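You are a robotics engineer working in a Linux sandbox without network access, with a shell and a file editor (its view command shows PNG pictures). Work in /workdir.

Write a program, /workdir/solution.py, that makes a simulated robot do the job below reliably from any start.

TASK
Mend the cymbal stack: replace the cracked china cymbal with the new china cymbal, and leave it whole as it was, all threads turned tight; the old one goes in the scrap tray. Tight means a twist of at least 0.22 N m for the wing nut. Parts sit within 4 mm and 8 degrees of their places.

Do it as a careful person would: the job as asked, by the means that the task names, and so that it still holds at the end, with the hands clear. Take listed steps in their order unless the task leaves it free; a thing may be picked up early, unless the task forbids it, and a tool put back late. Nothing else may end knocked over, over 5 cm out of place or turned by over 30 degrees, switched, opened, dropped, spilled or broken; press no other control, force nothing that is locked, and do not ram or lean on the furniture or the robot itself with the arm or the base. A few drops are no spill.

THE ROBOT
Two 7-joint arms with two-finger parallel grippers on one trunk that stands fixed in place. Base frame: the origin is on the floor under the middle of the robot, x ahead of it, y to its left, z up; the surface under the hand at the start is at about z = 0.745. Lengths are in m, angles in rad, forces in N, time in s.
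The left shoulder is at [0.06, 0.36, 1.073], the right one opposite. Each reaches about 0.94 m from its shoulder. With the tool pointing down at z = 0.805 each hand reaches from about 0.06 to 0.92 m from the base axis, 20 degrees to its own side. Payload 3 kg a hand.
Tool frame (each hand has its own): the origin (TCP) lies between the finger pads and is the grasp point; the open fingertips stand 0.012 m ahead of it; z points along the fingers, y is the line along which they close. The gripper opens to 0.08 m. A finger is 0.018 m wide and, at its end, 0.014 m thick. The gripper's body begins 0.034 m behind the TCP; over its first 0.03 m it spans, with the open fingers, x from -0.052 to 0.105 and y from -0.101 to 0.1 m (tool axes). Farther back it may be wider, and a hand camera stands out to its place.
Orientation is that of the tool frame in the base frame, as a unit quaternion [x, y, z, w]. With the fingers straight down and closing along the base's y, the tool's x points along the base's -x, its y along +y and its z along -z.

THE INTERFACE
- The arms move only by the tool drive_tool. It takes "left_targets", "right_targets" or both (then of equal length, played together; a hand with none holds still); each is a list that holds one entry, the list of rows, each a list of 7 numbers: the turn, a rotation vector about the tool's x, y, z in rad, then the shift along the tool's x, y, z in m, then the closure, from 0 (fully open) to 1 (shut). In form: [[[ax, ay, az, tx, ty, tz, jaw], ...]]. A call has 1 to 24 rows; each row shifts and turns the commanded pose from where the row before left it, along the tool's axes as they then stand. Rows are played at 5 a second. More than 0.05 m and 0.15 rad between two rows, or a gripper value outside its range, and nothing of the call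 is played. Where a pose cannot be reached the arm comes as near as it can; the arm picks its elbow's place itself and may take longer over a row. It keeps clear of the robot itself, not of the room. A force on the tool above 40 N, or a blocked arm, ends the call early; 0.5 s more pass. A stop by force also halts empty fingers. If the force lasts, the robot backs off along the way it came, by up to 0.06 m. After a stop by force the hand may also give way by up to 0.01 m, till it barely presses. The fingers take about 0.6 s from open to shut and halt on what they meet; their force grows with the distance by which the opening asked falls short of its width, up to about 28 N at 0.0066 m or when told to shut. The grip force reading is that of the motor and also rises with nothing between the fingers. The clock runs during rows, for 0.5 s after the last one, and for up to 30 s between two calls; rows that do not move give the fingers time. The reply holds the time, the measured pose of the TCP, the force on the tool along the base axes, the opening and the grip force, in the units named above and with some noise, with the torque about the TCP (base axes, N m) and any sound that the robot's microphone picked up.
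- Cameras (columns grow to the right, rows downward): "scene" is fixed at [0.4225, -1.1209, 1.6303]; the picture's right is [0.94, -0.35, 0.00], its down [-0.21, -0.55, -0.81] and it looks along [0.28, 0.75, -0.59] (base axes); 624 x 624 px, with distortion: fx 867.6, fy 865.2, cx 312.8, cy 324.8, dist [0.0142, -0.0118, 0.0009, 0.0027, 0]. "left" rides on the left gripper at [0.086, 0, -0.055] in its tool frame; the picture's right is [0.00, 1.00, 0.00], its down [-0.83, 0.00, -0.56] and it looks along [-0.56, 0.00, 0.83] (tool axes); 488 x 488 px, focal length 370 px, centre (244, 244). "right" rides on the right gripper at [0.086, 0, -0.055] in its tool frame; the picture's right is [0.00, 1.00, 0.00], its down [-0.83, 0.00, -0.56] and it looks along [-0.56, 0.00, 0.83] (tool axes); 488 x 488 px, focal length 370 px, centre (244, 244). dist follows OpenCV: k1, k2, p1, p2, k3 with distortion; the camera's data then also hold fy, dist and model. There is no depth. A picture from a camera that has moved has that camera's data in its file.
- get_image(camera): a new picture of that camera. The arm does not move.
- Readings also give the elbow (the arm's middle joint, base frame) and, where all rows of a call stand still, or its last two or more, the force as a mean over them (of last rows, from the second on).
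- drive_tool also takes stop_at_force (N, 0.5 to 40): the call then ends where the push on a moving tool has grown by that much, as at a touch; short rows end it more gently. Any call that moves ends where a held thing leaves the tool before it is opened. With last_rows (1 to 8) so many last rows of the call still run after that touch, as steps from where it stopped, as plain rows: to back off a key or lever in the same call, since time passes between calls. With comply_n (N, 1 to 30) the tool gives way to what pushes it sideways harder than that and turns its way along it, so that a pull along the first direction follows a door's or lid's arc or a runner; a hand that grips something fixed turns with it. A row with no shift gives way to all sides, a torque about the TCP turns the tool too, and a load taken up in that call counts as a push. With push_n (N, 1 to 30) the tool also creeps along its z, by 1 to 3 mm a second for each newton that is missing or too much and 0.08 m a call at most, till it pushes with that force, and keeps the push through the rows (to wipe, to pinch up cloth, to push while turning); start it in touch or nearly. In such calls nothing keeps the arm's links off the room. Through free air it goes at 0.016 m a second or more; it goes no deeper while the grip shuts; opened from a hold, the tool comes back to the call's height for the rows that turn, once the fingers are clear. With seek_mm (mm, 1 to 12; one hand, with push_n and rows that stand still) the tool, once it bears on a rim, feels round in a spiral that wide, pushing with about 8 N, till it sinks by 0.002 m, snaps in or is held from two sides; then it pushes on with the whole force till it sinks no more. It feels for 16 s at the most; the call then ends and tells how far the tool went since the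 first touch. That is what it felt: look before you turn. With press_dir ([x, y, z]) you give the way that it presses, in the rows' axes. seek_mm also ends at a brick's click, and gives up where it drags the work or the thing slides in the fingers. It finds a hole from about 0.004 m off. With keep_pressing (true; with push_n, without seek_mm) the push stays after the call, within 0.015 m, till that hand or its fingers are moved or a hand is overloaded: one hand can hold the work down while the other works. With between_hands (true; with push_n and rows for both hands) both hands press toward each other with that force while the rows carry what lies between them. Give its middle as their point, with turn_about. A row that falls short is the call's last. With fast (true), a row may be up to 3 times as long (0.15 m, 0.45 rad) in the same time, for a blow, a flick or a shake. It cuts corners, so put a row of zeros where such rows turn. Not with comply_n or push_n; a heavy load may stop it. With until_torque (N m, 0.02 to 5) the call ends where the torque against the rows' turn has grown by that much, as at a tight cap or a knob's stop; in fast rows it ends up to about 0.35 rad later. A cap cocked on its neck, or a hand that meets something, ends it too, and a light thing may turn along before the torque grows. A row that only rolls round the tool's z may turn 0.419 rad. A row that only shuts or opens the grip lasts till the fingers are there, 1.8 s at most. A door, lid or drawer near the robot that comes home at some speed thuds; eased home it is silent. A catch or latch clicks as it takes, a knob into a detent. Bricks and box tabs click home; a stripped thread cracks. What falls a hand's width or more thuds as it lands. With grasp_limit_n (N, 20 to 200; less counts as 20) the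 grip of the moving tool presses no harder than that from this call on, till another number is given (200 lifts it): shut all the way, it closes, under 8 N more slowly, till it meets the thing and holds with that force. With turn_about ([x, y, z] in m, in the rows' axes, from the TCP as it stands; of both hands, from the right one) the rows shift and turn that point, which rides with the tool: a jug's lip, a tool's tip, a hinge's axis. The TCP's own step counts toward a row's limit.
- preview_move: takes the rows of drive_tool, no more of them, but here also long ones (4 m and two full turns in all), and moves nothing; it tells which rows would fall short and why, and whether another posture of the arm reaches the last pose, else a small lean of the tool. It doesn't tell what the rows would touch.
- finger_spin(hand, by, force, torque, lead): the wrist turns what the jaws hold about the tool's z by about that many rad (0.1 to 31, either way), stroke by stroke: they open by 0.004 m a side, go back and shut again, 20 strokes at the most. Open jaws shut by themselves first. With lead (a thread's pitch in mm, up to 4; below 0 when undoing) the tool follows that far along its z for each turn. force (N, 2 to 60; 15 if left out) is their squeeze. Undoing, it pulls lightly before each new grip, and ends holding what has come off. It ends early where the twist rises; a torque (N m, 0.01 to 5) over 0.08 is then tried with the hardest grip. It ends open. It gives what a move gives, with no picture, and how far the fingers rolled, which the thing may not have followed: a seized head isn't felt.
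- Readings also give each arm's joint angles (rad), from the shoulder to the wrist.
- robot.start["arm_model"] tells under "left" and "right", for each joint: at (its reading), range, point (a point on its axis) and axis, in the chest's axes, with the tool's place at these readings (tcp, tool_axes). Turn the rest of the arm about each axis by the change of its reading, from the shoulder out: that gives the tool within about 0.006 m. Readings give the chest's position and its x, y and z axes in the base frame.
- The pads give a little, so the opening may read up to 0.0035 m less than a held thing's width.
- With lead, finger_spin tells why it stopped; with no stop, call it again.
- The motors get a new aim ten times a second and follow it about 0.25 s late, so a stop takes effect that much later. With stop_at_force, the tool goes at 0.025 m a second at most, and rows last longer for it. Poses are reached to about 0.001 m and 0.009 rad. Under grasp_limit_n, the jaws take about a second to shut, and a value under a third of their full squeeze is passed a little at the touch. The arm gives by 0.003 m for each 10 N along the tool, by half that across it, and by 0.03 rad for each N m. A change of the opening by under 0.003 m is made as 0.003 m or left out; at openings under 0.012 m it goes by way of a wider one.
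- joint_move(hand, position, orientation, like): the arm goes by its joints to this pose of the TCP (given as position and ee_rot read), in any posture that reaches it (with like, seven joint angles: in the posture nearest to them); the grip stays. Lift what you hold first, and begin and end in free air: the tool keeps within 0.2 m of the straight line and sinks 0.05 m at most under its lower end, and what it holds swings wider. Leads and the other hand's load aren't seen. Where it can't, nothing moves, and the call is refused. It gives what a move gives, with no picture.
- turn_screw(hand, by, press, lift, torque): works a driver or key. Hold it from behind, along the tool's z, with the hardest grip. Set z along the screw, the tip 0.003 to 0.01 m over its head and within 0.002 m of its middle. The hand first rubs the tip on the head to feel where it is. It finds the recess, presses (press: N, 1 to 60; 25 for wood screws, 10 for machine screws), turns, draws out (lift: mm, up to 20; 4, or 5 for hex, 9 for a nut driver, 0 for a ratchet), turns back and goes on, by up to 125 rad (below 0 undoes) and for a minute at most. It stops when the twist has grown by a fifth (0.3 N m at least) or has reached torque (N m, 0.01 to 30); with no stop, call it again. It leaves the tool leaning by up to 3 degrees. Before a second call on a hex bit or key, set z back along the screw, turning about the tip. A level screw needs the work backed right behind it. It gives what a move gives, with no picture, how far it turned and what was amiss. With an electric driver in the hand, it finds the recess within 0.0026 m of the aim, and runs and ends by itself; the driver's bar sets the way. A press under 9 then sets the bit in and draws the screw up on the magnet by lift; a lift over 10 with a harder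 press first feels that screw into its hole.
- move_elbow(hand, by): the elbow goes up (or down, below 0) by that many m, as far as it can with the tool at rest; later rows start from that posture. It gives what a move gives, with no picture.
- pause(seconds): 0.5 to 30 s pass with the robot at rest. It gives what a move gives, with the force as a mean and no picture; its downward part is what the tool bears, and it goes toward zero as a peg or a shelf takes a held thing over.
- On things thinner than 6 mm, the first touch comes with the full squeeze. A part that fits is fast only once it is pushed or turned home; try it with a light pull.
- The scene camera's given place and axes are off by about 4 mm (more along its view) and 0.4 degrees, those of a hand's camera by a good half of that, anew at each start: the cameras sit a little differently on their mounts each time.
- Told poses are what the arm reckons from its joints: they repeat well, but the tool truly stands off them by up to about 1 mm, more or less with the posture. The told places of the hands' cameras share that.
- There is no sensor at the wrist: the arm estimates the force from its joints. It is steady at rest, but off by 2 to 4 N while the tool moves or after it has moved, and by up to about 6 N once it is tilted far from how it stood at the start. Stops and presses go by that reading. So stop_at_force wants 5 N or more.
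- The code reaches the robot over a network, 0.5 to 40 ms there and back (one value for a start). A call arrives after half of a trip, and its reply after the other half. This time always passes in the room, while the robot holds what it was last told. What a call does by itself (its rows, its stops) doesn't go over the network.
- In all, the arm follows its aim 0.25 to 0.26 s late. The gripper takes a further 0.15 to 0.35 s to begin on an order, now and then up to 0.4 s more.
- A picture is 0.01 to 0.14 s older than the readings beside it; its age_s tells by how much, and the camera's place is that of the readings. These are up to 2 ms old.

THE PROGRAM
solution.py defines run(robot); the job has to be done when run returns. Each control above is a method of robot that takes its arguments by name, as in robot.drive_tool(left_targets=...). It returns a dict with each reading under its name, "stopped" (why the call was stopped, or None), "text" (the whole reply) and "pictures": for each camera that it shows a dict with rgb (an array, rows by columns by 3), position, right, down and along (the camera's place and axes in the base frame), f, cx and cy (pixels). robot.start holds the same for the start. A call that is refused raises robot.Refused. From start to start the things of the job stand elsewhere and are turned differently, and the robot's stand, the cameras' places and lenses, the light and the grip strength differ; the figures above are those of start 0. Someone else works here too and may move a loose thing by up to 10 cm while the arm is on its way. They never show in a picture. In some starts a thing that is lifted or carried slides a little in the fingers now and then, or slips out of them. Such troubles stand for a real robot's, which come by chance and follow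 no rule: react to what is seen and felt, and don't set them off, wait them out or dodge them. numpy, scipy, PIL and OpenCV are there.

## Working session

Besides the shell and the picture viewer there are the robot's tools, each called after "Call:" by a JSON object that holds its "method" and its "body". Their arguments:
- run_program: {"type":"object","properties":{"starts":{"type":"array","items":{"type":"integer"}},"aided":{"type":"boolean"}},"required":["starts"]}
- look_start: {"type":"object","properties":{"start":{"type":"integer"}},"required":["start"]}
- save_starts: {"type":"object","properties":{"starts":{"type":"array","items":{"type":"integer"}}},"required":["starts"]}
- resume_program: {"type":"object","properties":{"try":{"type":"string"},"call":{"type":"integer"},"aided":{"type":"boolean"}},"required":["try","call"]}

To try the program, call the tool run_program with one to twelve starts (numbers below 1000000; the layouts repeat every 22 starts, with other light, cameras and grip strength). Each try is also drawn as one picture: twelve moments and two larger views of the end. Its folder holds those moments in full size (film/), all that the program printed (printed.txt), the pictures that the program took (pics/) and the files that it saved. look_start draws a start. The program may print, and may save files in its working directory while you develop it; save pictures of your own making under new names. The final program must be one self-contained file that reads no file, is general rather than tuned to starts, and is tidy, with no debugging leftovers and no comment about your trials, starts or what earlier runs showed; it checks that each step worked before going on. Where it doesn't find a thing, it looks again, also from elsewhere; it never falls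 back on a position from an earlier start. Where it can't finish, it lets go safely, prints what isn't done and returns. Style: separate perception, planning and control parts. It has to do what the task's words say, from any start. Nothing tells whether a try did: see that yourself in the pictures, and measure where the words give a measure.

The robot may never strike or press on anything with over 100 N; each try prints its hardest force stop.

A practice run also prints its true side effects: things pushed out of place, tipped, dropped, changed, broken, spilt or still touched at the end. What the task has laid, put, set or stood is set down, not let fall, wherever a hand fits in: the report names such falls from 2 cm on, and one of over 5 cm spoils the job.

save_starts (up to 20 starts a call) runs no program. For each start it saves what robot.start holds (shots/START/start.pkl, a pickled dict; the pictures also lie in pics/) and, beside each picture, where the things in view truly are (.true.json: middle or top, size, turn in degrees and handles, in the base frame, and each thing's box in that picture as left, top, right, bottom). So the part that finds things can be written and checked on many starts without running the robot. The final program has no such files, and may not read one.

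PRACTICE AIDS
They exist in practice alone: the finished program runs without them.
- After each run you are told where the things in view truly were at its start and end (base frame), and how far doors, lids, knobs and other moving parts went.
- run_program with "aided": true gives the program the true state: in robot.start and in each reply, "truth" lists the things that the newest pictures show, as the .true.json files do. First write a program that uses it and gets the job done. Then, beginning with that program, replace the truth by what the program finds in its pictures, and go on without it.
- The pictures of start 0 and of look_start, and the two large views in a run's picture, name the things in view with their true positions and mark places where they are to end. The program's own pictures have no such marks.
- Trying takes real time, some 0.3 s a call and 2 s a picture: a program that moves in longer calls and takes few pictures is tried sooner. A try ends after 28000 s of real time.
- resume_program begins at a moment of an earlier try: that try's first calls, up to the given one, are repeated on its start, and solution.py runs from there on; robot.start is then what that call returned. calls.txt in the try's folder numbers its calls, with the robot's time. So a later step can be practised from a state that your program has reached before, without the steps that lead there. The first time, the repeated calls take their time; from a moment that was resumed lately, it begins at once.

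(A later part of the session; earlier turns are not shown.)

```bash
cd /workdir; tail -42 runs/013_start2/printed.txt | cut -c1-170 | sed 's/TRUTH//' | tail -30; echo; awk '$1>=128 && $1<=160' runs/015_start2/log.txt | cut -c1-190 | awk '{$2="";$3="";print}'
```

```text
    [('wing ', 0.835, 0.195, 0.863, 0, 167.0), ('table', 0.835, 0.195, 0.81, 0, -90.0)]
yaw 121.3 Mz -0.06 [-0.1, -2.5, -6.1] 0.0146 
l grip 651.6 (115) [0.8346 0.1945 0.8692] F [1.3, -0.2, 0.5] M [0.22, 0.34, -0.1] w 0.0583 0.1 
yaw -58.2 Mz -0.03 [1.8, 0.4, 0.5] 0.0583 
l move [-0.5 -0.3 -0.3] 654.6 (117) [0.8345 0.1947 0.8697] F [1.9, 0.1, -0.2] M [0.09, 0.36, 0.05] w 0.0583 0.0 
l grip 655.9 (119) [0.8348 0.1948 0.8696] F [3.9, 0.4, 0.0] M [0.17, 0.23, 0.04] w 0.0146 44.3 
yaw -69.9 Mz 0.22 [1.6, -1.4, 1.2] 0.0146 
yaw -81.6 Mz 0.08 [3.5, -2.3, 0.9] 0.0146 
yaw -92.3 Mz 0.45 [2.4, -1.4, -0.9] 0.0146 
    [('wing ', 0.835, 0.195, 0.863, 0, 119.0), ('table', 0.835, 0.195, 0.81, 0, -92.0)]
yaw -103.6 Mz 0.52 [1.6, -0.5, 2.1] 0.0146 
yaw -115.5 Mz 0.5 [2.6, -0.2, 2.7] 0.0146 
yaw -126.1 Mz 0.71 [3.2, -0.8, 2.1] 0.0149 
    [('wing ', 0.835, 0.195, 0.863, 0, 86.0), ('table', 0.835, 0.195, 0.81, 0, -95.0)]
yaw -137.5 Mz 0.98 [2.4, 0.1, 0.3] 0.0149 
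yaw -149.4 Mz 0.82 [2.1, 0.5, 1.3] 0.0146 
yaw -160.7 Mz 0.78 [-0.4, 0.0, 2.4] 0.0149 
    [('wing ', 0.835, 0.195, 0.863, 1, 52.0), ('table', 0.834, 0.195, 0.81, 0, -99.0)]
yaw -172.9 Mz 0.32 [0.9, 0.2, 2.6] 0.0146 
yaw 176.2 Mz 0.73 [-0.9, 0.8, 2.5] 0.0146 
yaw 164.8 Mz 0.7 [0.0, 0.4, 1.1] 0.0149 
    [('wing ', 0.835, 0.196, 0.863, 0, 17.0), ('table', 0.835, 0.196, 0.81, 0, -103.0)]
yaw 153.1 Mz 0.39 [1.6, 1.5, -0.1] 0.0146 
yaw 141.5 Mz 0.24 [4.9, 0.6, 1.5] 0.0146 
yaw 129.7 Mz 0.27 [1.8, 1.7, 1.4] 0.0146 
    [('wing ', 0.834, 0.195, 0.863, 1, -19.0), ('table', 0.834, 0.195, 0.81, 0, -106.0)]
yaw 120.4 Mz 0.26 [4.7, -0.7, 2.3] 0.0146 
yaw 120.3 Mz 0.37 [6.0, 1.0, 2.6] 0.0146 ['left hand out of reach, approached as far as the arm can: ro']
yaw 120.3 Mz 0.37 [5.8, 0.2, 2.3] 0.0146 ['left hand out of reach, approached as far as the arm can: ro']
    [('wing ', 0.834, 0.195, 0.863, 1, -29.0), ('table', 0.834, 0.195, 0.81, 0, -107.0)]

128   l 8 [804.2 403.6 769.6] y0.00 F [1.3, -0.4, 0.4] Mz 0.15 w 0.0138 44.3 {'stop_at_force': 8}
129   PIC left felt[836, 194, 845] t0 y-90.0 new c[860, -50, 796] t0 y-90.0 small[836, 194, 823] t0 y-90.0 wing [804, 404, 764] t0 y0.0 crack[836, 194, 801] t0 y-90.0 table[835, 1
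129   fit recognise [806. 404.3 766.2] d [-0.1 0. 0.1] tilt 1.0 yaw 179 score 0.67 seen 0.81
130   l 6 [803.7 404.3 761.6] y0.00 F [1.5, -0.6, 0.3] Mz 0.19 w 0.0138 43.8 {'stop_at_force': 8}
131   l 1 [804.6 404.9 761.6] y-0.01 F [1.6, -0.8, 0.5] Mz 0.2 w 0.0583 0.2
132   PIC left felt[836, 194, 845] t0 y-90.0 new c[860, -50, 796] t0 y-90.0 small[836, 194, 823] t0 y-90.0 wing [805, 405, 756] t0 y-1.0 crack[836, 194, 801] t0 y-90.0 table[835,
132   fit recognise [804.9 404.9 759.3] d [-0.6 -0.1 1.1] tilt 0.0 yaw 179 score 0.64 seen 1.00
133   l 3 [804.1 404.6 811.6] y-0.01 F [1.1, -0.8, -0.1] Mz 0.12 w 0.0583 0.1
133   >> locate top felt
133   >> sight_stack
134   l 24 [827. 232.5 912.9] y-2.76 F [2.0, -0.5, 1.5] Mz -0.09 w 0.0583 0.0
135   l 7 [832.4 195. 917.3] y-3.35 F [1.6, -0.7, 2.2] Mz -0.08 w 0.0583 0.0
136   PIC left felt[836, 194, 845] t0 y-90.0 new c[860, -50, 796] t0 y-90.0 small[836, 194, 823] t0 y-90.0 wing [805, 405, 756] t0 y-1.0 crack[836, 194, 801] t0 y-90.0 table[835,
136   fit recognise_rod [836.7 194. 867.4] d [ 0.4 -0.3 0. ] tilt 0.0 yaw 0 score 0.68 seen 0.93
136   fit recognise_rod [836.9 194. 867.4] d [ 0.3 -0. 0. ] tilt 0.0 yaw 0 score 0.67 seen 1.00
136   fit recognise [837. 193.8 855.4] d [ 0. -0.2 1. ] tilt 0.0 yaw 0 score 0.63 seen 1.00
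136   >> reach_round top felt
137   l 1 [832.4 195. 917.3] y-3.35 F [1.5, -1.0, 2.1] Mz -0.06 w 0.0613 0.1
138   l 2 [832.4 195. 917.3] y-3.35 F [1.7, -1.0, 2.0] Mz -0.05 w 0.0613 0.1
139   l 14 [832.5 195. 855.5] y-3.35 F [1.4, -1.2, 2.3] Mz 0.01 w 0.0613 0.1 {'stop_at_force': 8}
140   PIC left felt[836, 194, 845] t0 y-90.0 new c[860, -50, 796] t0 y-90.0 small[836, 194, 823] t0 y-90.0 wing [805, 405, 756] t0 y-1.0 crack[836, 194, 801] t0 y-90.0 table[835,
140   fit recognise [837.5 193.6 855.6] d [ 0.6 -0.2 0.2] tilt 0.0 yaw 0 score 0.68 seen 1.00
141   l 2 [832.8 194. 855.6] y-3.35 F [1.6, -1.4, 2.3] Mz -0.01 w 0.0613 0.0
142   l 1 [832.9 194.2 855.9] y-3.35 F [1.9, -0.8, 2.7] Mz -0.02 w 0.0311 4.5 ['stopped in row 1 (left hand): the held thing left the tool; the commanded pose is now the ']
142   >> lift top felt
143   l 9 [833.8 194.2 896. ] y-3.35 F [2.5, -0.6, 0.9] Mz -0.14 w 0.0311 4.1 {'stop_at_force': 10}
144   PIC left felt[836, 194, 885] t0 y-91.0 new c[860, -50, 796] t0 y-90.0 small[836, 194, 823] t0 y-90.0 wing [805, 405, 756] t0 y-1.0 crack[836, 194, 801] t0 y-90.0 table[835,
144   fit recognise [835.3 194.2 889.1] d [-2.6 0.4 -6.8] tilt 10.5 yaw 0 score 0.45 seen 0.77
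144   !! SETBACK the top felt is no longer properly in the fingers
144   >> free_hand
145   l 1 [833.8 194.2 896. ] y-3.35 F [2.4, -0.5, 0.8] Mz -0.15 w 0.0599 0.0
146   l 5 [833.7 194.2 914.1] y-3.35 F [1.6, 0.1, 1.4] Mz -0.23 w 0.0599 0.0 {'stop_at_force': 12}
146   >> free_hand
146   >> locate top felt
146   >> sight_stack
147   l 2 [832.3 194.6 917.4] y-3.35 F [1.9, -0.5, 2.3] Mz -0.23 w 0.0599 0.1
148   PIC left felt[836, 195, 845] t0 y-91.0 new c[860, -50, 796] t0 y-90.0 small[836, 194, 823] t0 y-90.0 wing [805, 405, 756] t0 y-1.0 crack[836, 194, 801] t0 y-90.0 table[835,
148   fit recognise_rod [836.8 194.3 867.4] d [-0.1 0.3 0. ] tilt 0.0 yaw 0 score 0.67 seen 0.94
148   fit recognise_rod [837. 194.2 867.4] d [ 0.2 -0.1 0. ] tilt 0.0 yaw 0 score 0.68 seen 1.00
148   fit recognise [837.3 194.4 855.3] d [0.4 0.2 0.9] tilt 0.0 yaw 0 score 0.66 seen 1.00
148   >> reach_round top felt
149   l 1 [832.4 194.5 917.6] y-3.35 F [1.8, -0.3, 2.5] Mz -0.24 w 0.0599 0.1
150   l 2 [833.1 195. 917.8] y-3.35 F [2.1, -0.7, 2.6] Mz -0.23 w 0.0599 0.0
151   l 14 [832. 195.1 855.6] y-3.35 F [1.7, -1.0, 2.3] Mz -0.04 w 0.0599 0.0 {'stop_at_force': 8}
152   PIC left felt[836, 195, 845] t0 y-91.0 new c[860, -50, 796] t0 y-90.0 small[836, 194, 823] t0 y-90.0 wing [805, 405, 756] t0 y-1.0 crack[836, 194, 801] t0 y-90.0 table[835,
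152   fit recognise [837.8 194.1 855.7] d [ 0.5 -0.3 0.4] tilt 0.0 yaw 0 score 0.69 seen 1.00
153   l 2 [833.3 194.7 855.5] y-3.35 F [1.2, -1.8, 2.2] Mz 0.05 w 0.0599 0.1
154   l 1 [833.4 194.8 855.5] y-3.36 F [1.9, -1.3, 2.1] Mz -0.09 w 0.0327 2.0
154   >> lift top felt
155   l 9 [833.6 194.6 895.3] y-3.36 F [2.3, -1.0, 1.9] Mz -0.04 w 0.0327 2.6 {'stop_at_force': 10}
156   PIC left felt[836, 195, 885] t1 y-92.0 new c[860, -50, 796] t0 y-90.0 small[836, 194, 823] t0 y-90.0 wing [805, 405, 756] t0 y-1.0 crack[836, 194, 801] t0 y-90.0 table[835,
156   fit recognise [835.7 194.5 889.2] d [-2.1 0.5 -6.4] tilt 10.5 yaw 0 score 0.53 seen 0.81
156   >> set_down
157   l 13 [801.6 498.4 808.8] y-2.95 F [2.6, -1.5, 0.8] Mz 0.29 w 0.0327 2.2
158   PIC left felt[806, 500, 799] t10 y-68.0 new c[860, -50, 796] t0 y-90.0 small[836, 194, 823] t0 y-90.0 wing [805, 405, 756] t0 y-1.0 crack[836, 194, 801] t0 y-90.0 table[835,
158   fit recognise [804.9 499. 803.1] d [ 0.1 -0.1 0.3] tilt 0.0 yaw 23 score 0.51 seen 0.80
159   l 8 [803.6 499.2 776. ] y-2.96 F [0.8, -1.2, 1.0] Mz 0.27 w 0.0327 1.6 {'stop_at_force': 8}
160   PIC left felt[808, 500, 766] t10 y-69.0 new c[860, -50, 796] t0 y-90.0 small[836, 194, 823] t0 y-90.0 wing [805, 405, 756] t0 y-1.0 crack[836, 194, 801] t0 y-90.0 table[835,
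160   fit recognise [806.8 499.7 770.6] d [-0.1 -0. 0.4] tilt 0.3 yaw 23 score 0.56 seen 0.80
```

```bash
cd /workdir && ls && cat build.sh && cat src/p0_head.py src/p1_core.py
```

```text
aided1.py
base2.py
build.sh
dev.py
explore_base.py
final.py
geo.py
lib.py
m1.png
m2.png
mont.py
pics
runs
shots
show.py
show.txt
solution.py
src
start0
cd /workdir; cat src/p*.py > final.py
if [ "$1" = final ]; then cp final.py solution.py; else cat final.py src/z_log.py > solution.py; fi
python3 -c "import solution" && wc -l final.py
"""Mend the cymbal stack: swap the cracked china cymbal for the new one."""
from collections import namedtuple
from functools import cached_property, partial
from itertools import chain

import cv2
import numpy as np
from scipy.spatial.transform import Rotation

UP = np.array([0.0, 0.0, 1.0])


def turn(rotation_vector):
    return Rotation.from_rotvec(rotation_vector).as_matrix()


def rotation_vector(matrix):
    return Rotation.from_matrix(matrix).as_rotvec()


def gap(a, b):
    """Horizontal distance between two places."""
    return float(np.hypot(a[0] - b[0], a[1] - b[1]))


def at_height(place, z):
    return np.array([place[0], place[1], z])


# ---------------------------------------------------------------------------
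# Perception: pictures, and outlines of known shapes fitted to them
# ---------------------------------------------------------------------------

ANY, RED, DARK = range(3)       # kinds of edge: any contrast, red inside, dark inside


class Pose(namedtuple('Pose', 'at axes')):
    def world(self, points):
        return points @ self.axes.T + self.at

    def local(self, points):
        return (points - self.at) @ self.axes

    def moved(self, step):
        return Pose(self.at + step[:3], turn(step[3:]) @ self.axes)

    def carrying(self, inner):
        return Pose(self.world(inner.at), self.axes @ inner.axes)

    def inverse(self):
        return Pose(-self.at @ self.axes, self.axes.T)

    def raised(self, by):
        return Pose(self.at + UP * by, self.axes)

    @property
    def tilt(self):
        return float(np.arccos(np.clip(self.axes[2, 2], -1, 1)))

    @property
    def yaw(self):
        return float(np.arctan2(self.axes[1, 0], self.axes[0, 0]))


def upright(place, yaw=0.0):
    return Pose(np.array(place, float), turn(UP * yaw))


CAMERA = Pose(np.array([0.0856, 0.0, -0.0543]),         # a hand's camera in its tool's frame
              np.array([[0, 1, 0], [-0.8268, 0, -0.5625], [-0.5625, 0, 0.8268]]).T)


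class View:
    """A hand camera's picture. `mount` is the true camera within the told one."""

    def __init__(self, picture, opening, mount=upright([0, 0, 0])):
        told = Pose(np.array(picture['position'], float),
                    np.column_stack([picture[k] for k in ('right', 'down', 'along')]))
        self.camera = told.carrying(mount)
        self.tool = told.carrying(CAMERA.inverse())
        self.focal = picture['f']
        self.centre = np.array([picture['cx'], picture['cy']]) - 0.5
        rgb = cv2.GaussianBlur(picture['rgb'].astype(np.float32), (0, 0), 0.7)
        r, g, b = cv2.split(rgb)
        self.rgb = rgb
        self.last_pixel = np.array(r.shape[::-1]) - 1
        self.red = np.clip((r - g - 1.5 * np.maximum(g - b, 0)) / (r + g + b + 20), 0, 0.4)
        self.layers = np.dstack([np.sqrt(rgb), self.red])
        self.free = np.pad(np.ones(np.array(r.shape) - 4, np.float32), 2)
        if opening is not None:
            self._mask_fingers(opening)

    def _mask_fingers(self, opening):
        pad = [(x, y, z) for x in (-0.009, 0.009) for y in (0, 0.014) for z in (-0.005, 0.011)]
        shank = [(x, y, z) for x in (-0.010, 0.010)
                 for y, z in ((0.008, -0.005), (0.015, -0.005), (0.025, -0.035), (0.045, -0.035))]
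        for side in (-1, 1):
            for corners in (pad, shank):
                self.mask(self.tool.world((np.array(corners) + [0, opening / 2, 0]) * [1, side, 1]))

    def mask(self, points):
        """Leave out the part of the picture that a convex thing covers."""
        hull = cv2.convexHull(self.project(points).round().astype(np.int32))
        cv2.fillConvexPoly(self.free, hull, 0)
        cv2.polylines(self.free, [hull], True, 0, 5)

    def project(self, points):
        q = self.camera.local(points)
        return self.centre + self.focal * q[..., :2] / np.maximum(q[..., 2:], 1e-3)

    def on_plane(self, pixels, z):
        rays = np.dstack([(pixels - self.centre) / self.focal, np.ones(pixels.shape[:2])]) @ self.camera.axes.T
        return self.camera.at + rays * (z - self.camera.at[2]) / np.minimum(rays[..., 2:], -0.05)

    @cached_property
    def edge_field(self):
        """Each pixel's edge as a vector at twice its direction, with a length of up to one."""
        tones = self.layers * np.float32([1, 1, 1, 15])
        dx, dy = cv2.Sobel(tones, -1, 1, 0) / 8, cv2.Sobel(tones, -1, 0, 1) / 8
        field = np.dstack([np.sum(dx * dx - dy * dy, 2), np.sum(2 * dx * dy, 2)])
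        field *= (self.free / (np.linalg.norm(field, axis=2) + 0.15))[..., None]
        return cv2.GaussianBlur(field, (0, 0), 1.0)

    def sample(self, image, pixels, outside=cv2.BORDER_REPLICATE):
        return cv2.remap(image, pixels.astype(np.float32), None, cv2.INTER_LINEAR, borderMode=outside)

    def shows(self, pixels):
        columns, rows = np.clip(pixels + 0.5, 0, self.last_pixel).astype(int).T
        return self.free[rows, columns] > 0.5


Outline = namedtuple('Outline', 'points tangents kinds weights')


def join(outlines):
    return Outline(*map(np.concatenate, zip(*outlines)))


def circle(radius, height, kind=ANY, count=48, weight=1.0, inside=True):
    angles = np.linspace(0, 2 * np.pi, count, endpoint=False)
    c, s, zero = np.cos(angles), np.sin(angles), np.zeros(count)
    return Outline(np.column_stack([radius * c, radius * s, zero + height]),
                   np.column_stack([-s, c, zero]) * (1 if inside else -1),
                   np.full(count, kind), zero + weight)


def segment(start, end, kind=ANY, count=12, weight=1.0):
    """A straight edge; seen from the camera, its inside lies to the left."""
    points = np.linspace(start, end, count)
    return Outline(points, np.tile(points[-1] - points[0], (count, 1)),
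                   np.full(count, kind), np.full(count, weight))


def unhidden(outline, eye, cylinders):
    """The part of an outline that no upright cylinder (radius, bottom, top) hides from the eye."""
    p, rays = outline.points, eye - outline.points
    rise = np.where(np.abs(rays[:, 2]) < 1e-6, 1e-6, rays[:, 2])
    nearest = -np.sum(p[:, :2] * rays[:, :2], 1) / (np.sum(rays[:, :2] ** 2, 1) + 1e-12)
    seen = np.ones(len(p), bool)
    for radius, bottom, top in cylinders:
        first, last = np.sort([(bottom - p[:, 2]) / rise, (top - p[:, 2]) / rise], axis=0)
        first = np.maximum(first, 0)
        closest = p[:, :2] + np.clip(nearest, first, last)[:, None] * rays[:, :2]
        seen &= (last <= first + 1e-4) | (np.hypot(*closest.T) > radius - 2e-4)
    return Outline(*(a[seen] for a in outline))


Match = namedtuple('Match', 'pose score seen')


class EdgeProfiles:
    """Edge strength along the normals of a projected outline."""
    STEP = 0.5

    def __init__(self, view, shape, pose, spread, span):
        outline = shape(pose.local(view.camera.at))
        pixels = view.project(pose.world(outline.points))
        shown = view.shows(pixels)
        self.seen = outline.weights[shown].sum() / (outline.weights.sum() + 1e-9)
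        self.outline = outline = Outline(*(a[shown] for a in outline))
        if shown.sum() < 8:
            self.seen = 0.0
            return
        pixels = pixels[shown]
        ahead = outline.points + 1e-4 * outline.tangents / np.linalg.norm(outline.tangents, axis=1)[:, None]
        along = view.project(pose.world(ahead)) - pixels
        along /= np.linalg.norm(along, axis=1)[:, None] + 1e-12
        normals = along[:, ::-1] * [-1, 1]
        self.pixels, self.normals = pixels, normals
        self.slopes = np.column_stack([
            np.sum((view.project(pose.moved(step).world(outline.points)) - pixels) * normals, 1) * 100
            for step in np.diag(spread) / 100])
        half = int(min(span * np.abs(self.slopes).sum(1).max() + 4, 60) / self.STEP)
        self.offsets = np.arange(-half, half + 1) * self.STEP
        grid = pixels[:, None] + normals[:, None] * self.offsets[:, None]
        tones = np.mean([view.sample(view.layers, grid + k * along[:, None]) for k in (-1, 0, 1)], 0)
        change = np.gradient(tones, self.STEP, axis=1)
        by_kind = np.stack([np.linalg.norm(change[..., :3], axis=2) / 0.45,
                            -change[..., 3] / 0.025,
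                            change[..., :3].mean(2) / 0.25])
        self.raw = np.maximum(by_kind[outline.kinds, np.arange(len(pixels))], 0)
        self.raw *= view.sample(view.free, grid, cv2.BORDER_CONSTANT) > 0.5
        self.strength = (self.raw / (self.raw + 1)).astype(np.float32)

    def best_step(self, span, samples):
        """The change of pose, in spreads, that lays the outline on the strongest edges."""
        random = np.random.default_rng(0)
        rows = np.arange(len(self.strength))
        kept = np.zeros((1, 6))
        for scale in span * 0.45 ** np.arange(6):
            steps = kept[random.integers(len(kept), size=samples)] + scale * random.uniform(-1, 1, (samples, 6))
            steps = np.clip(np.vstack([kept, steps]), -span, span)
            blur = max(0.12 * scale * np.abs(self.slopes).sum(1).mean() / self.STEP, 0.3)
            strength = cv2.GaussianBlur(self.strength, (2 * int(2 * blur) + 3, 1), blur)
            columns = ((steps @ self.slopes.T - self.offsets[0]) / self.STEP + 0.5).astype(int)
            values = strength[rows, np.clip(columns, 0, len(self.offsets) - 1)] @ self.outline.weights
            kept = steps[np.argsort(-values)[:12]]
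        return kept[0]

    def nearest_edges(self, within):
        """For each point, the offset (px) and the strength of the best edge near it."""
        raw = self.raw
        peaks = (raw[:, 1:-1] >= raw[:, :-2]) & (raw[:, 1:-1] > raw[:, 2:])
        merit = peaks * self.strength[:, 1:-1] * np.exp(-0.5 * (self.offsets[1:-1] / within) ** 2)
        rows, best = np.arange(len(raw)), merit.argmax(1) + 1
        before, peak, after = raw[rows, best - 1], raw[rows, best], raw[rows, best + 1]
        shift = np.clip(0.5 * (after - before) / np.maximum(2 * peak - before - after, 1e-6), -0.5, 0.5)
        return self.offsets[best] + shift * self.STEP, merit.max(1)


def fit(view, shape, guess, shift, rise=0.0, tilt=0.0, yaw=0.0, samples=500):
    """Fit a shape near a guessed pose; the four bounds tell how far it may be off."""
    spread = np.array([shift, shift, rise, tilt, tilt, yaw])
    pose, total = guess, np.zeros(6)
    for span in (1.0, 0.25):
        profiles = EdgeProfiles(view, shape, pose, spread, span)
        if not profiles.seen:
            return Match(guess, 0.0, 0.0)
        step = profiles.best_step(span, samples) * (spread > 0)
        pose, total = pose.moved(step * spread), total + step
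    for within in (1.5, 1.0, 1.0):
        profiles = EdgeProfiles(view, shape, pose, spread, 0)
        if not profiles.seen:
            return Match(guess, 0.0, 0.0)
        offsets, merit = profiles.nearest_edges(within)
        weights = merit * profiles.outline.weights
        weighted = profiles.slopes.T * weights
        step = np.linalg.solve(weighted @ profiles.slopes + 2 * np.eye(6), weighted @ offsets - 2 * total)
        pose, total = pose.moved(step * spread), total + step
    return Match(pose, float(weights.sum() / profiles.outline.weights.sum()), profiles.seen)


def finger_outline(eye):
    """Where the dark pads meet the light fingers, with the jaws wide open."""
    edges = []
    for side in (-1, 1):
        ends = [((0.009, 0.04916, 0.008), (0.009, 0.04916, -0.003)),
                ((0.008, 0.04827, -0.0048), (-0.008, 0.04827, -0.0048)),
                ((0.009, 0.047, -0.0048), (0.009, 0.041, -0.0048))]
        for pair, kind, count in zip(ends, (DARK, DARK, ANY), (20, 20, 8)):
            edges.append(segment(*(np.array(pair) * [1, side, 1])[::-side], kind, count))
    return join(edges)


def find_mount(picture):
    """The camera's true place on its mount, from where it sees the open fingers, and the fit's score."""
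    view = View(picture, None)
    view.camera = upright([0, 0, 0])
    tool = CAMERA.inverse()
    rough = max((fit(view, finger_outline, tool.raised(depth), 0.007, 0.006, samples=1500)
                 for depth in (-0.006, 0.0, 0.006)), key=lambda match: match.score)
    match = fit(view, finger_outline, rough.pose, 0.002, 0.002, yaw=0.012)
    return tool.carrying(match.pose.inverse()), match.score
```

```bash
cd /workdir && cat src/p2_parts.py src/p3_plan.py
```

```text
# ---------------------------------------------------------------------------
# Perception: the parts. Each has its origin in the middle of its top face.
# ---------------------------------------------------------------------------

def sides(radius, bottom, top, eye, kind=ANY, count=8):
    """The two contour lines of an upright cylinder."""
    bearing = np.arctan2(eye[1], eye[0])
    half = np.arccos(min(radius / (np.hypot(eye[0], eye[1]) + 1e-9), 1))
    weight = min(half, 1.0) + 1e-3
    lines = []
    for sign, heights in ((1, (bottom, top)), (-1, (top, bottom))):
        foot = radius * np.array([np.cos(bearing + sign * half), np.sin(bearing + sign * half)])
        lines.append(segment(at_height(foot, heights[0]), at_height(foot, heights[1]), kind, count, weight))
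    return join(lines)


def cymbal_outline(radius, drop):
    def outline(eye):
        return join([unhidden(circle(radius, -drop, count=96), eye, [(0.0245, -0.017, -0.0015)]),
                     circle(0.0233, 0, count=40, weight=0.6),
                     unhidden(circle(0.0245, -0.0015, count=40, weight=0.6), eye, [(0.0233, -0.0015, 0)]),
                     circle(0.0053, 0, count=24)])
    return outline


def felt_outline(eye):
    top = circle(0.0175, 0, RED)
    facing = top.points[:, :2] @ eye[:2] > 0.0175 ** 2
    return join([top._replace(kinds=np.where(facing, ANY, RED)),
                 unhidden(circle(0.0175, -0.018, RED, weight=0.6), eye, [(0.0176, -0.018, 0)]),
                 circle(0.0045, 0, count=20)])


def nut_outline(eye):
    hub = [(0.0078, -0.011, 0)]
    profile = [(0.008, 0.0006), (0.015, 0.008), (0.0222, 0.0072), (0.0204, -0.0065)]
    wings = []
    for wing in (-1, 1):
        for face in (-0.00175, 0.00175):
            corners = [np.array([wing * x, face, z]) for x, z in profile]
            edges = 3 if face * eye[1] > 0 or wing * eye[0] > 0.03 else 2
            wings += [segment(a, b, count=5) for a, b in zip(corners[:edges], corners[1:])]
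    return join([circle(0.0042, 0, count=24), circle(0.0078, 0, count=32),
                 unhidden(join([circle(0.012, -0.011, count=32, weight=0.6)] + wings), eye, hub)])


def rod_outline(eye):
    return join([circle(0.0031, 0, count=24),
                 unhidden(circle(0.004, -0.0012, count=24, weight=0.5), eye, [(0.0033, -0.0012, 0)]),
                 sides(0.004, -0.011, -0.002, eye)])


def tray_outline(eye):
    corners = 0.1125 * np.array([[1, 1, 0], [-1, 1, 0], [-1, -1, 0], [1, -1, 0], [1, 1, 0]])
    return join([segment(0.9 * a + 0.1 * b, 0.1 * a + 0.9 * b, count=24) for a, b in zip(corners, corners[1:])])


# height: from the lowest point to the origin; seat: what it adds to a stack;
# solids: cylinders (radius, bottom, top) that hide what is below them.
Kind = namedtuple('Kind', 'outline radius height seat solids colour symmetry')
CUP = (0.0245, -0.017, 0)
CHINA = Kind(cymbal_outline(0.090, 0.0287), 0.090, 0.030, 0.002, (CUP, (0.090, -0.029, -0.028)), 'brass', None)
BELL = Kind(cymbal_outline(0.065, 0.0238), 0.065, 0.026, 0.002, (CUP, (0.065, -0.024, -0.023)), 'steel', None)
FELT = Kind(felt_outline, 0.0175, 0.018, 0.018, ((0.0175, -0.018, 0),), 'red', None)
NUT = Kind(nut_outline, 0.023, 0.014, 0.014, ((0.012, -0.014, -0.011), (0.0078, -0.011, 0)), None, np.pi)
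TRAY = Kind(tray_outline, 0.1125, 0.018, 0.0, (), 'orange', np.pi / 2)

STACK = (FELT, CHINA, FELT, BELL, FELT, NUT)        # from the bottom up
ROD_LENGTH = 0.071                                  # above the shoulder that bears the stack


def level_in_stack(count):
    """Height over the rod's tip of the top of the stack's lowest `count` parts."""
    return sum(kind.seat for kind in STACK[:count]) - ROD_LENGTH


def stack_outline(count):
    """The stand with its lowest `count` parts, about the rod's tip; the nut is left out."""
    def outline(eye):
        outlines, solids = [], [(0.004, -ROD_LENGTH, 0)]
        for index in range(count, 0, -1):
            kind, level = STACK[index - 1], level_in_stack(index)
            if kind is not NUT:
                own = kind.outline(eye - UP * level)
                outlines.append(unhidden(own._replace(points=own.points + UP * level), eye, solids))
            solids += [(radius, bottom + level, top + level) for radius, bottom, top in kind.solids]
        return join(outlines)
    return outline


def has_colour(view, kind, pose):
    """Whether the picture shows the colour of that kind of part on a ring across its face."""
    if kind.colour is None:
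        return True
    share, depth = {'red': (0.75, 0.0), 'orange': (0.75, 0.8)}.get(kind.colour, (0.7, 0.85))
    pixels = view.project(pose.world(circle(share * kind.radius, -depth * kind.height).points))
    pixels = pixels[view.shows(pixels)][None]
    if pixels.shape[1] < 6:
        return False
    r, g, b = view.sample(view.rgb, pixels)[0].T + 1
    return {'red': np.median(view.sample(view.red, pixels)) > 0.15,
            'orange': np.median(g / r) < 0.56 and np.median(b / r) < 0.45,
            'brass': np.median(b / r) < 0.45,
            'steel': np.median(b / r) > 0.45}[kind.colour]


def candidates(view, shape, z, yaws, allowed, count):
    """The poses at height z, among the allowed places, whose outline meets the most edges."""
    stride = 2
    pixels = np.stack(np.meshgrid(*[np.arange(0, size, stride) for size in view.free.shape[::-1]]), -1)
    places = view.on_plane(pixels, z)
    mask = allowed(places)
    if not mask.any():
        return []
    places, found = places[mask], []
    middle = places.mean(0)
    for yaw in yaws:
        pose = upright(middle, yaw)
        outline = shape(pose.local(view.camera.at))
        outline = Outline(*(a[::len(outline.points) // 64 + 1] for a in outline))
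        offsets = outline.points @ pose.axes.T
        along = view.project(middle + offsets + 1e-4 * outline.tangents @ pose.axes.T) - view.project(middle + offsets)
        doubled = 2 * np.arctan2(along[:, 0], -along[:, 1])
        votes = np.zeros(len(places))
        for offset, angle, weight in zip(offsets, doubled, outline.weights):
            columns, rows = np.clip(view.project(places + offset) + 0.5, 0, view.last_pixel).astype(int).T
            votes += view.edge_field[rows, columns] @ (weight * np.array([np.cos(angle), np.sin(angle)]))
        votes /= outline.weights.sum()
        for _ in range(count):
            best = votes.argmax()
            found.append((votes[best], upright(places[best], yaw)))
            votes[np.linalg.norm(places - places[best], axis=1) < 0.012] = -1
    return found


def anywhere(places):
    return np.ones(places.shape[:-1], bool)


def within(centre, radius):
    return lambda places: np.linalg.norm((places - centre)[..., :2], axis=-1) < radius


def search(view, kind, heights, allowed, shape=None, count=3):
    """The best match for a kind of part (or a round shape) with its origin near one of the heights, or None."""
    shape, symmetry = shape or kind.outline, kind and kind.symmetry
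    yaws = np.arange(12) * symmetry / 12 if symmetry else [0.0]
    found = [c for z in heights for c in candidates(view, shape, z, yaws, allowed, count)]
    found = [pose for _, pose in sorted(found, key=lambda c: -c[0]) if not kind or has_colour(view, kind, pose)]
    matches = [fit(view, shape, pose, 0.004, 0.006, yaw=0.2 if symmetry else 0, samples=300)
               for pose in found[:2 * count]]
    return max(filter(is_sure, matches), key=lambda match: match.score, default=None)


def is_sure(match):
    return match.score > 0.45 and match.seen > 0.4


def recognise(view, kind, guess, shift, rise, tilt=0.0, yaw=0.6):
    """The pose of a part that is thought to be near `guess`, or None."""
    match = fit(view, kind.outline, guess, shift, rise, tilt, yaw if kind.symmetry else 0.0, samples=900)
    return match.pose if is_sure(match) and has_colour(view, kind, match.pose) else None


def recognise_rod(view, tip, count):
    """The place of the rod's bare tip, thought to be near `tip` over `count` parts, or None."""
    whole = fit(view, lambda eye: join([stack_outline(count)(eye), rod_outline(eye)]), upright(tip), 0.005)
    rod = fit(view, rod_outline, whole.pose, 0.002)
    return rod.pose.at if whole.score > 0.4 and is_sure(rod) else None


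def colour_at(views, points):
    """The hue of the places as (log green/red, log blue/red); NaN where no view shows them."""
    hues = np.full((len(points), 2), np.nan)
    for view in views:
        pixels = view.project(points)
        shown = view.shows(pixels)
        rgb = view.sample(view.rgb, pixels[None])[0] + 5
        hues[shown] = np.log(rgb[:, 1:] / rgb[:, :1])[shown]
    return hues


def bare_share(views, place, radius, table_hue):
    """How much of a disc on the table is seen to be bare."""
    points = place + np.vstack([circle(r, 0, count=24).points for r in radius * np.sqrt(np.linspace(0.05, 1, 6))])
    return float(np.mean(np.all(np.abs(colour_at(views, points) - table_hue) < [0.15, 0.3], axis=1)))


# ---------------------------------------------------------------------------
# Planning: attitudes, grips, places and paths
# ---------------------------------------------------------------------------

TABLE_Z = 0.745
DOWN = np.diag([-1.0, 1.0, -1.0])       # the tool's axes, fingers down, at a yaw of zero
LEAN = 0.61                             # leaning by this, the hand's camera looks straight down
SIGN = {'left': 1, 'right': -1}
PITCH = 0.00125                         # of the nut's thread
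NUT_REST = 0.0087                       # the loose nut's top over the rod's tip
NUT_YAWS = (-3.9, 1.3)                  # what the left wrist allows

# opening: to reach round the part; squeeze: the opening asked to hold it; width: what it should then read;
# over: the TCP's height over the part's top. Felt is held gently, or it would bind on the rod.
Grip = namedtuple('Grip', 'opening squeeze width over')
GRIPS = {CHINA: Grip(0.08, 0.0, 0.049, 0.0025), BELL: Grip(0.08, 0.0, 0.049, 0.001),
         FELT: Grip(0.06, 0.032, 0.032, 0.0), NUT: Grip(0.058, 0.0, 0.0145, 0.003)}


def attitude(yaw, lean=(0.0, 0.0, 0.0)):
    return turn(lean) @ turn(UP * yaw) @ DOWN


def yaw_and_lean(axes, side):
    """The inverse of attitude(), with the yaw inside the range of that arm's wrist."""
    axis = np.cross(-UP, axes[:, 2])
    lean = axis * np.arctan2(np.linalg.norm(axis), -axes[2, 2]) / (np.linalg.norm(axis) + 1e-12)
    middle = -1.2 * SIGN[side]
    return wrapped(Pose(None, turn(-lean) @ axes @ DOWN).yaw, middle - np.pi, 2 * np.pi), lean


def wrapped(angle, lowest, period):
    return (angle - lowest) % period + lowest


def outward(side, place):
    """The level direction from an arm's shoulder to a place."""
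    way = at_height(place, 0) - [0.06, 0.36 * SIGN[side], 0]
    return way / np.linalg.norm(way)


def leaning(side, place):
    """Fingers slanting outward with the camera on top: the palm clears the rod and the view is from above."""
    way = outward(side, place)
    return attitude(np.arctan2(way[1], way[0]) - np.pi * SIGN[side], LEAN * np.cross(way, UP))


def viewpoint(side, place, height):
    """The tool's pose that far over a place, with the place in the middle of the picture."""
    return Pose(place + UP * height - outward(side, place) * np.interp(height, [0.08, 0.2], [0.004, 0.04]),
                leaning(side, place))


def survey_places(side):
    """Places of the table to look at, the likeliest first."""
    return [np.array([x, y * SIGN[side], TABLE_Z]) for x, y in
            ((0.78, 0.2), (0.62, 0.2), (0.76, 0.45), (0.72, -0.02), (0.56, 0.45), (0.56, -0.02))]


def grip_pose(side, kind, pose, lowest_yaw=-1.84, lead=0.0):
    """Where the tool grips a part: the nut from above by its hub, the others leaning, by their sides."""
    over = GRIPS[kind].over
    if kind is NUT:
        return Pose(pose.at + UP * over, attitude(wrapped(pose.yaw + lead, lowest_yaw, np.pi)))
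    return Pose(pose.at + UP * over - 0.004 * outward(side, pose.at), leaning(side, pose.at))


def placing_pose(side, kind, hold, top):
    """The tool's pose that brings a held part's top, level, to a place."""
    axes = attitude(0.0) if kind is NUT else leaning(side, top)
    crooked = np.cross(axes @ hold.axes[:, 2], UP)
    if np.linalg.norm(crooked) > 0.06:
        axes = turn(crooked) @ axes
    return Pose(top - axes @ hold.at, axes)


def between(side, start, goal, share):
    """The pose a share of the way from start to goal, turning within the wrist's range."""
    (yaw, lean), (last_yaw, last_lean) = yaw_and_lean(start.axes, side), yaw_and_lean(goal.axes, side)
    return Pose(start.at + share * (goal.at - start.at),
                attitude(yaw + share * (last_yaw - yaw), lean + share * (last_lean - lean)))


def path(side, start, goal, hanging, posts):
    """Waypoints that keep the hand, and what hangs below its TCP, just clear of the table and the posts."""
    if gap(start.at, goal.at) < 0.004:
        return [goal]
    poses = [between(side, start, goal, share) for share in np.linspace(0, 1, 21)]
    needed = np.array([max([TABLE_Z + 0.03] + [post[2] for post in posts if gap(post, pose.at) < 0.135])
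                       for pose in poses]) + 0.01 + hanging
    needed[[0, -1]] = np.maximum(needed[[0, -1]], [start.at[2], goal.at[2]])
    corners = [0]
    while corners[-1] < len(poses) - 1:
        ahead = needed[corners[-1] + 1:] - needed[corners[-1]]
        slopes = ahead / np.arange(1, len(ahead) + 1)
        corners.append(corners[-1] + 1 + np.flatnonzero(slopes > slopes.max() - 1e-6)[-1])
    return [Pose(at_height(poses[i].at, needed[i]), poses[i].axes) for i in corners] + [goal]


def choose_places(views, tip, wishes):
    """For each wish (offset from the stack, radius), the nearest bare place on the table."""
    wanted = [at_height(tip[:2] + offset, TABLE_Z) for offset, _ in wishes]
    table_hue = np.nanmedian(colour_at(views, np.vstack([w + circle(0.03, 0).points for w in wanted])), 0)
    shifts = np.array([(x, y, 0) for x in np.arange(-8, 9, 2) for y in np.arange(-8, 9, 2)]) / 100
    chosen = []
    for wish, (_, radius) in zip(wanted, wishes):
        def cost(place):
            crowded = gap(place, tip) < 0.19 or any(gap(place, other) < radius + size + 0.025
                                                     for other, size in chosen)
            bare = bare_share(views, place, min(radius + 0.025, 0.06), table_hue)
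            return gap(place, wish) + (1 - bare) + crowded
        chosen.append((min(wish + shifts, key=cost), radius))
    return [place for place, _ in chosen]
```

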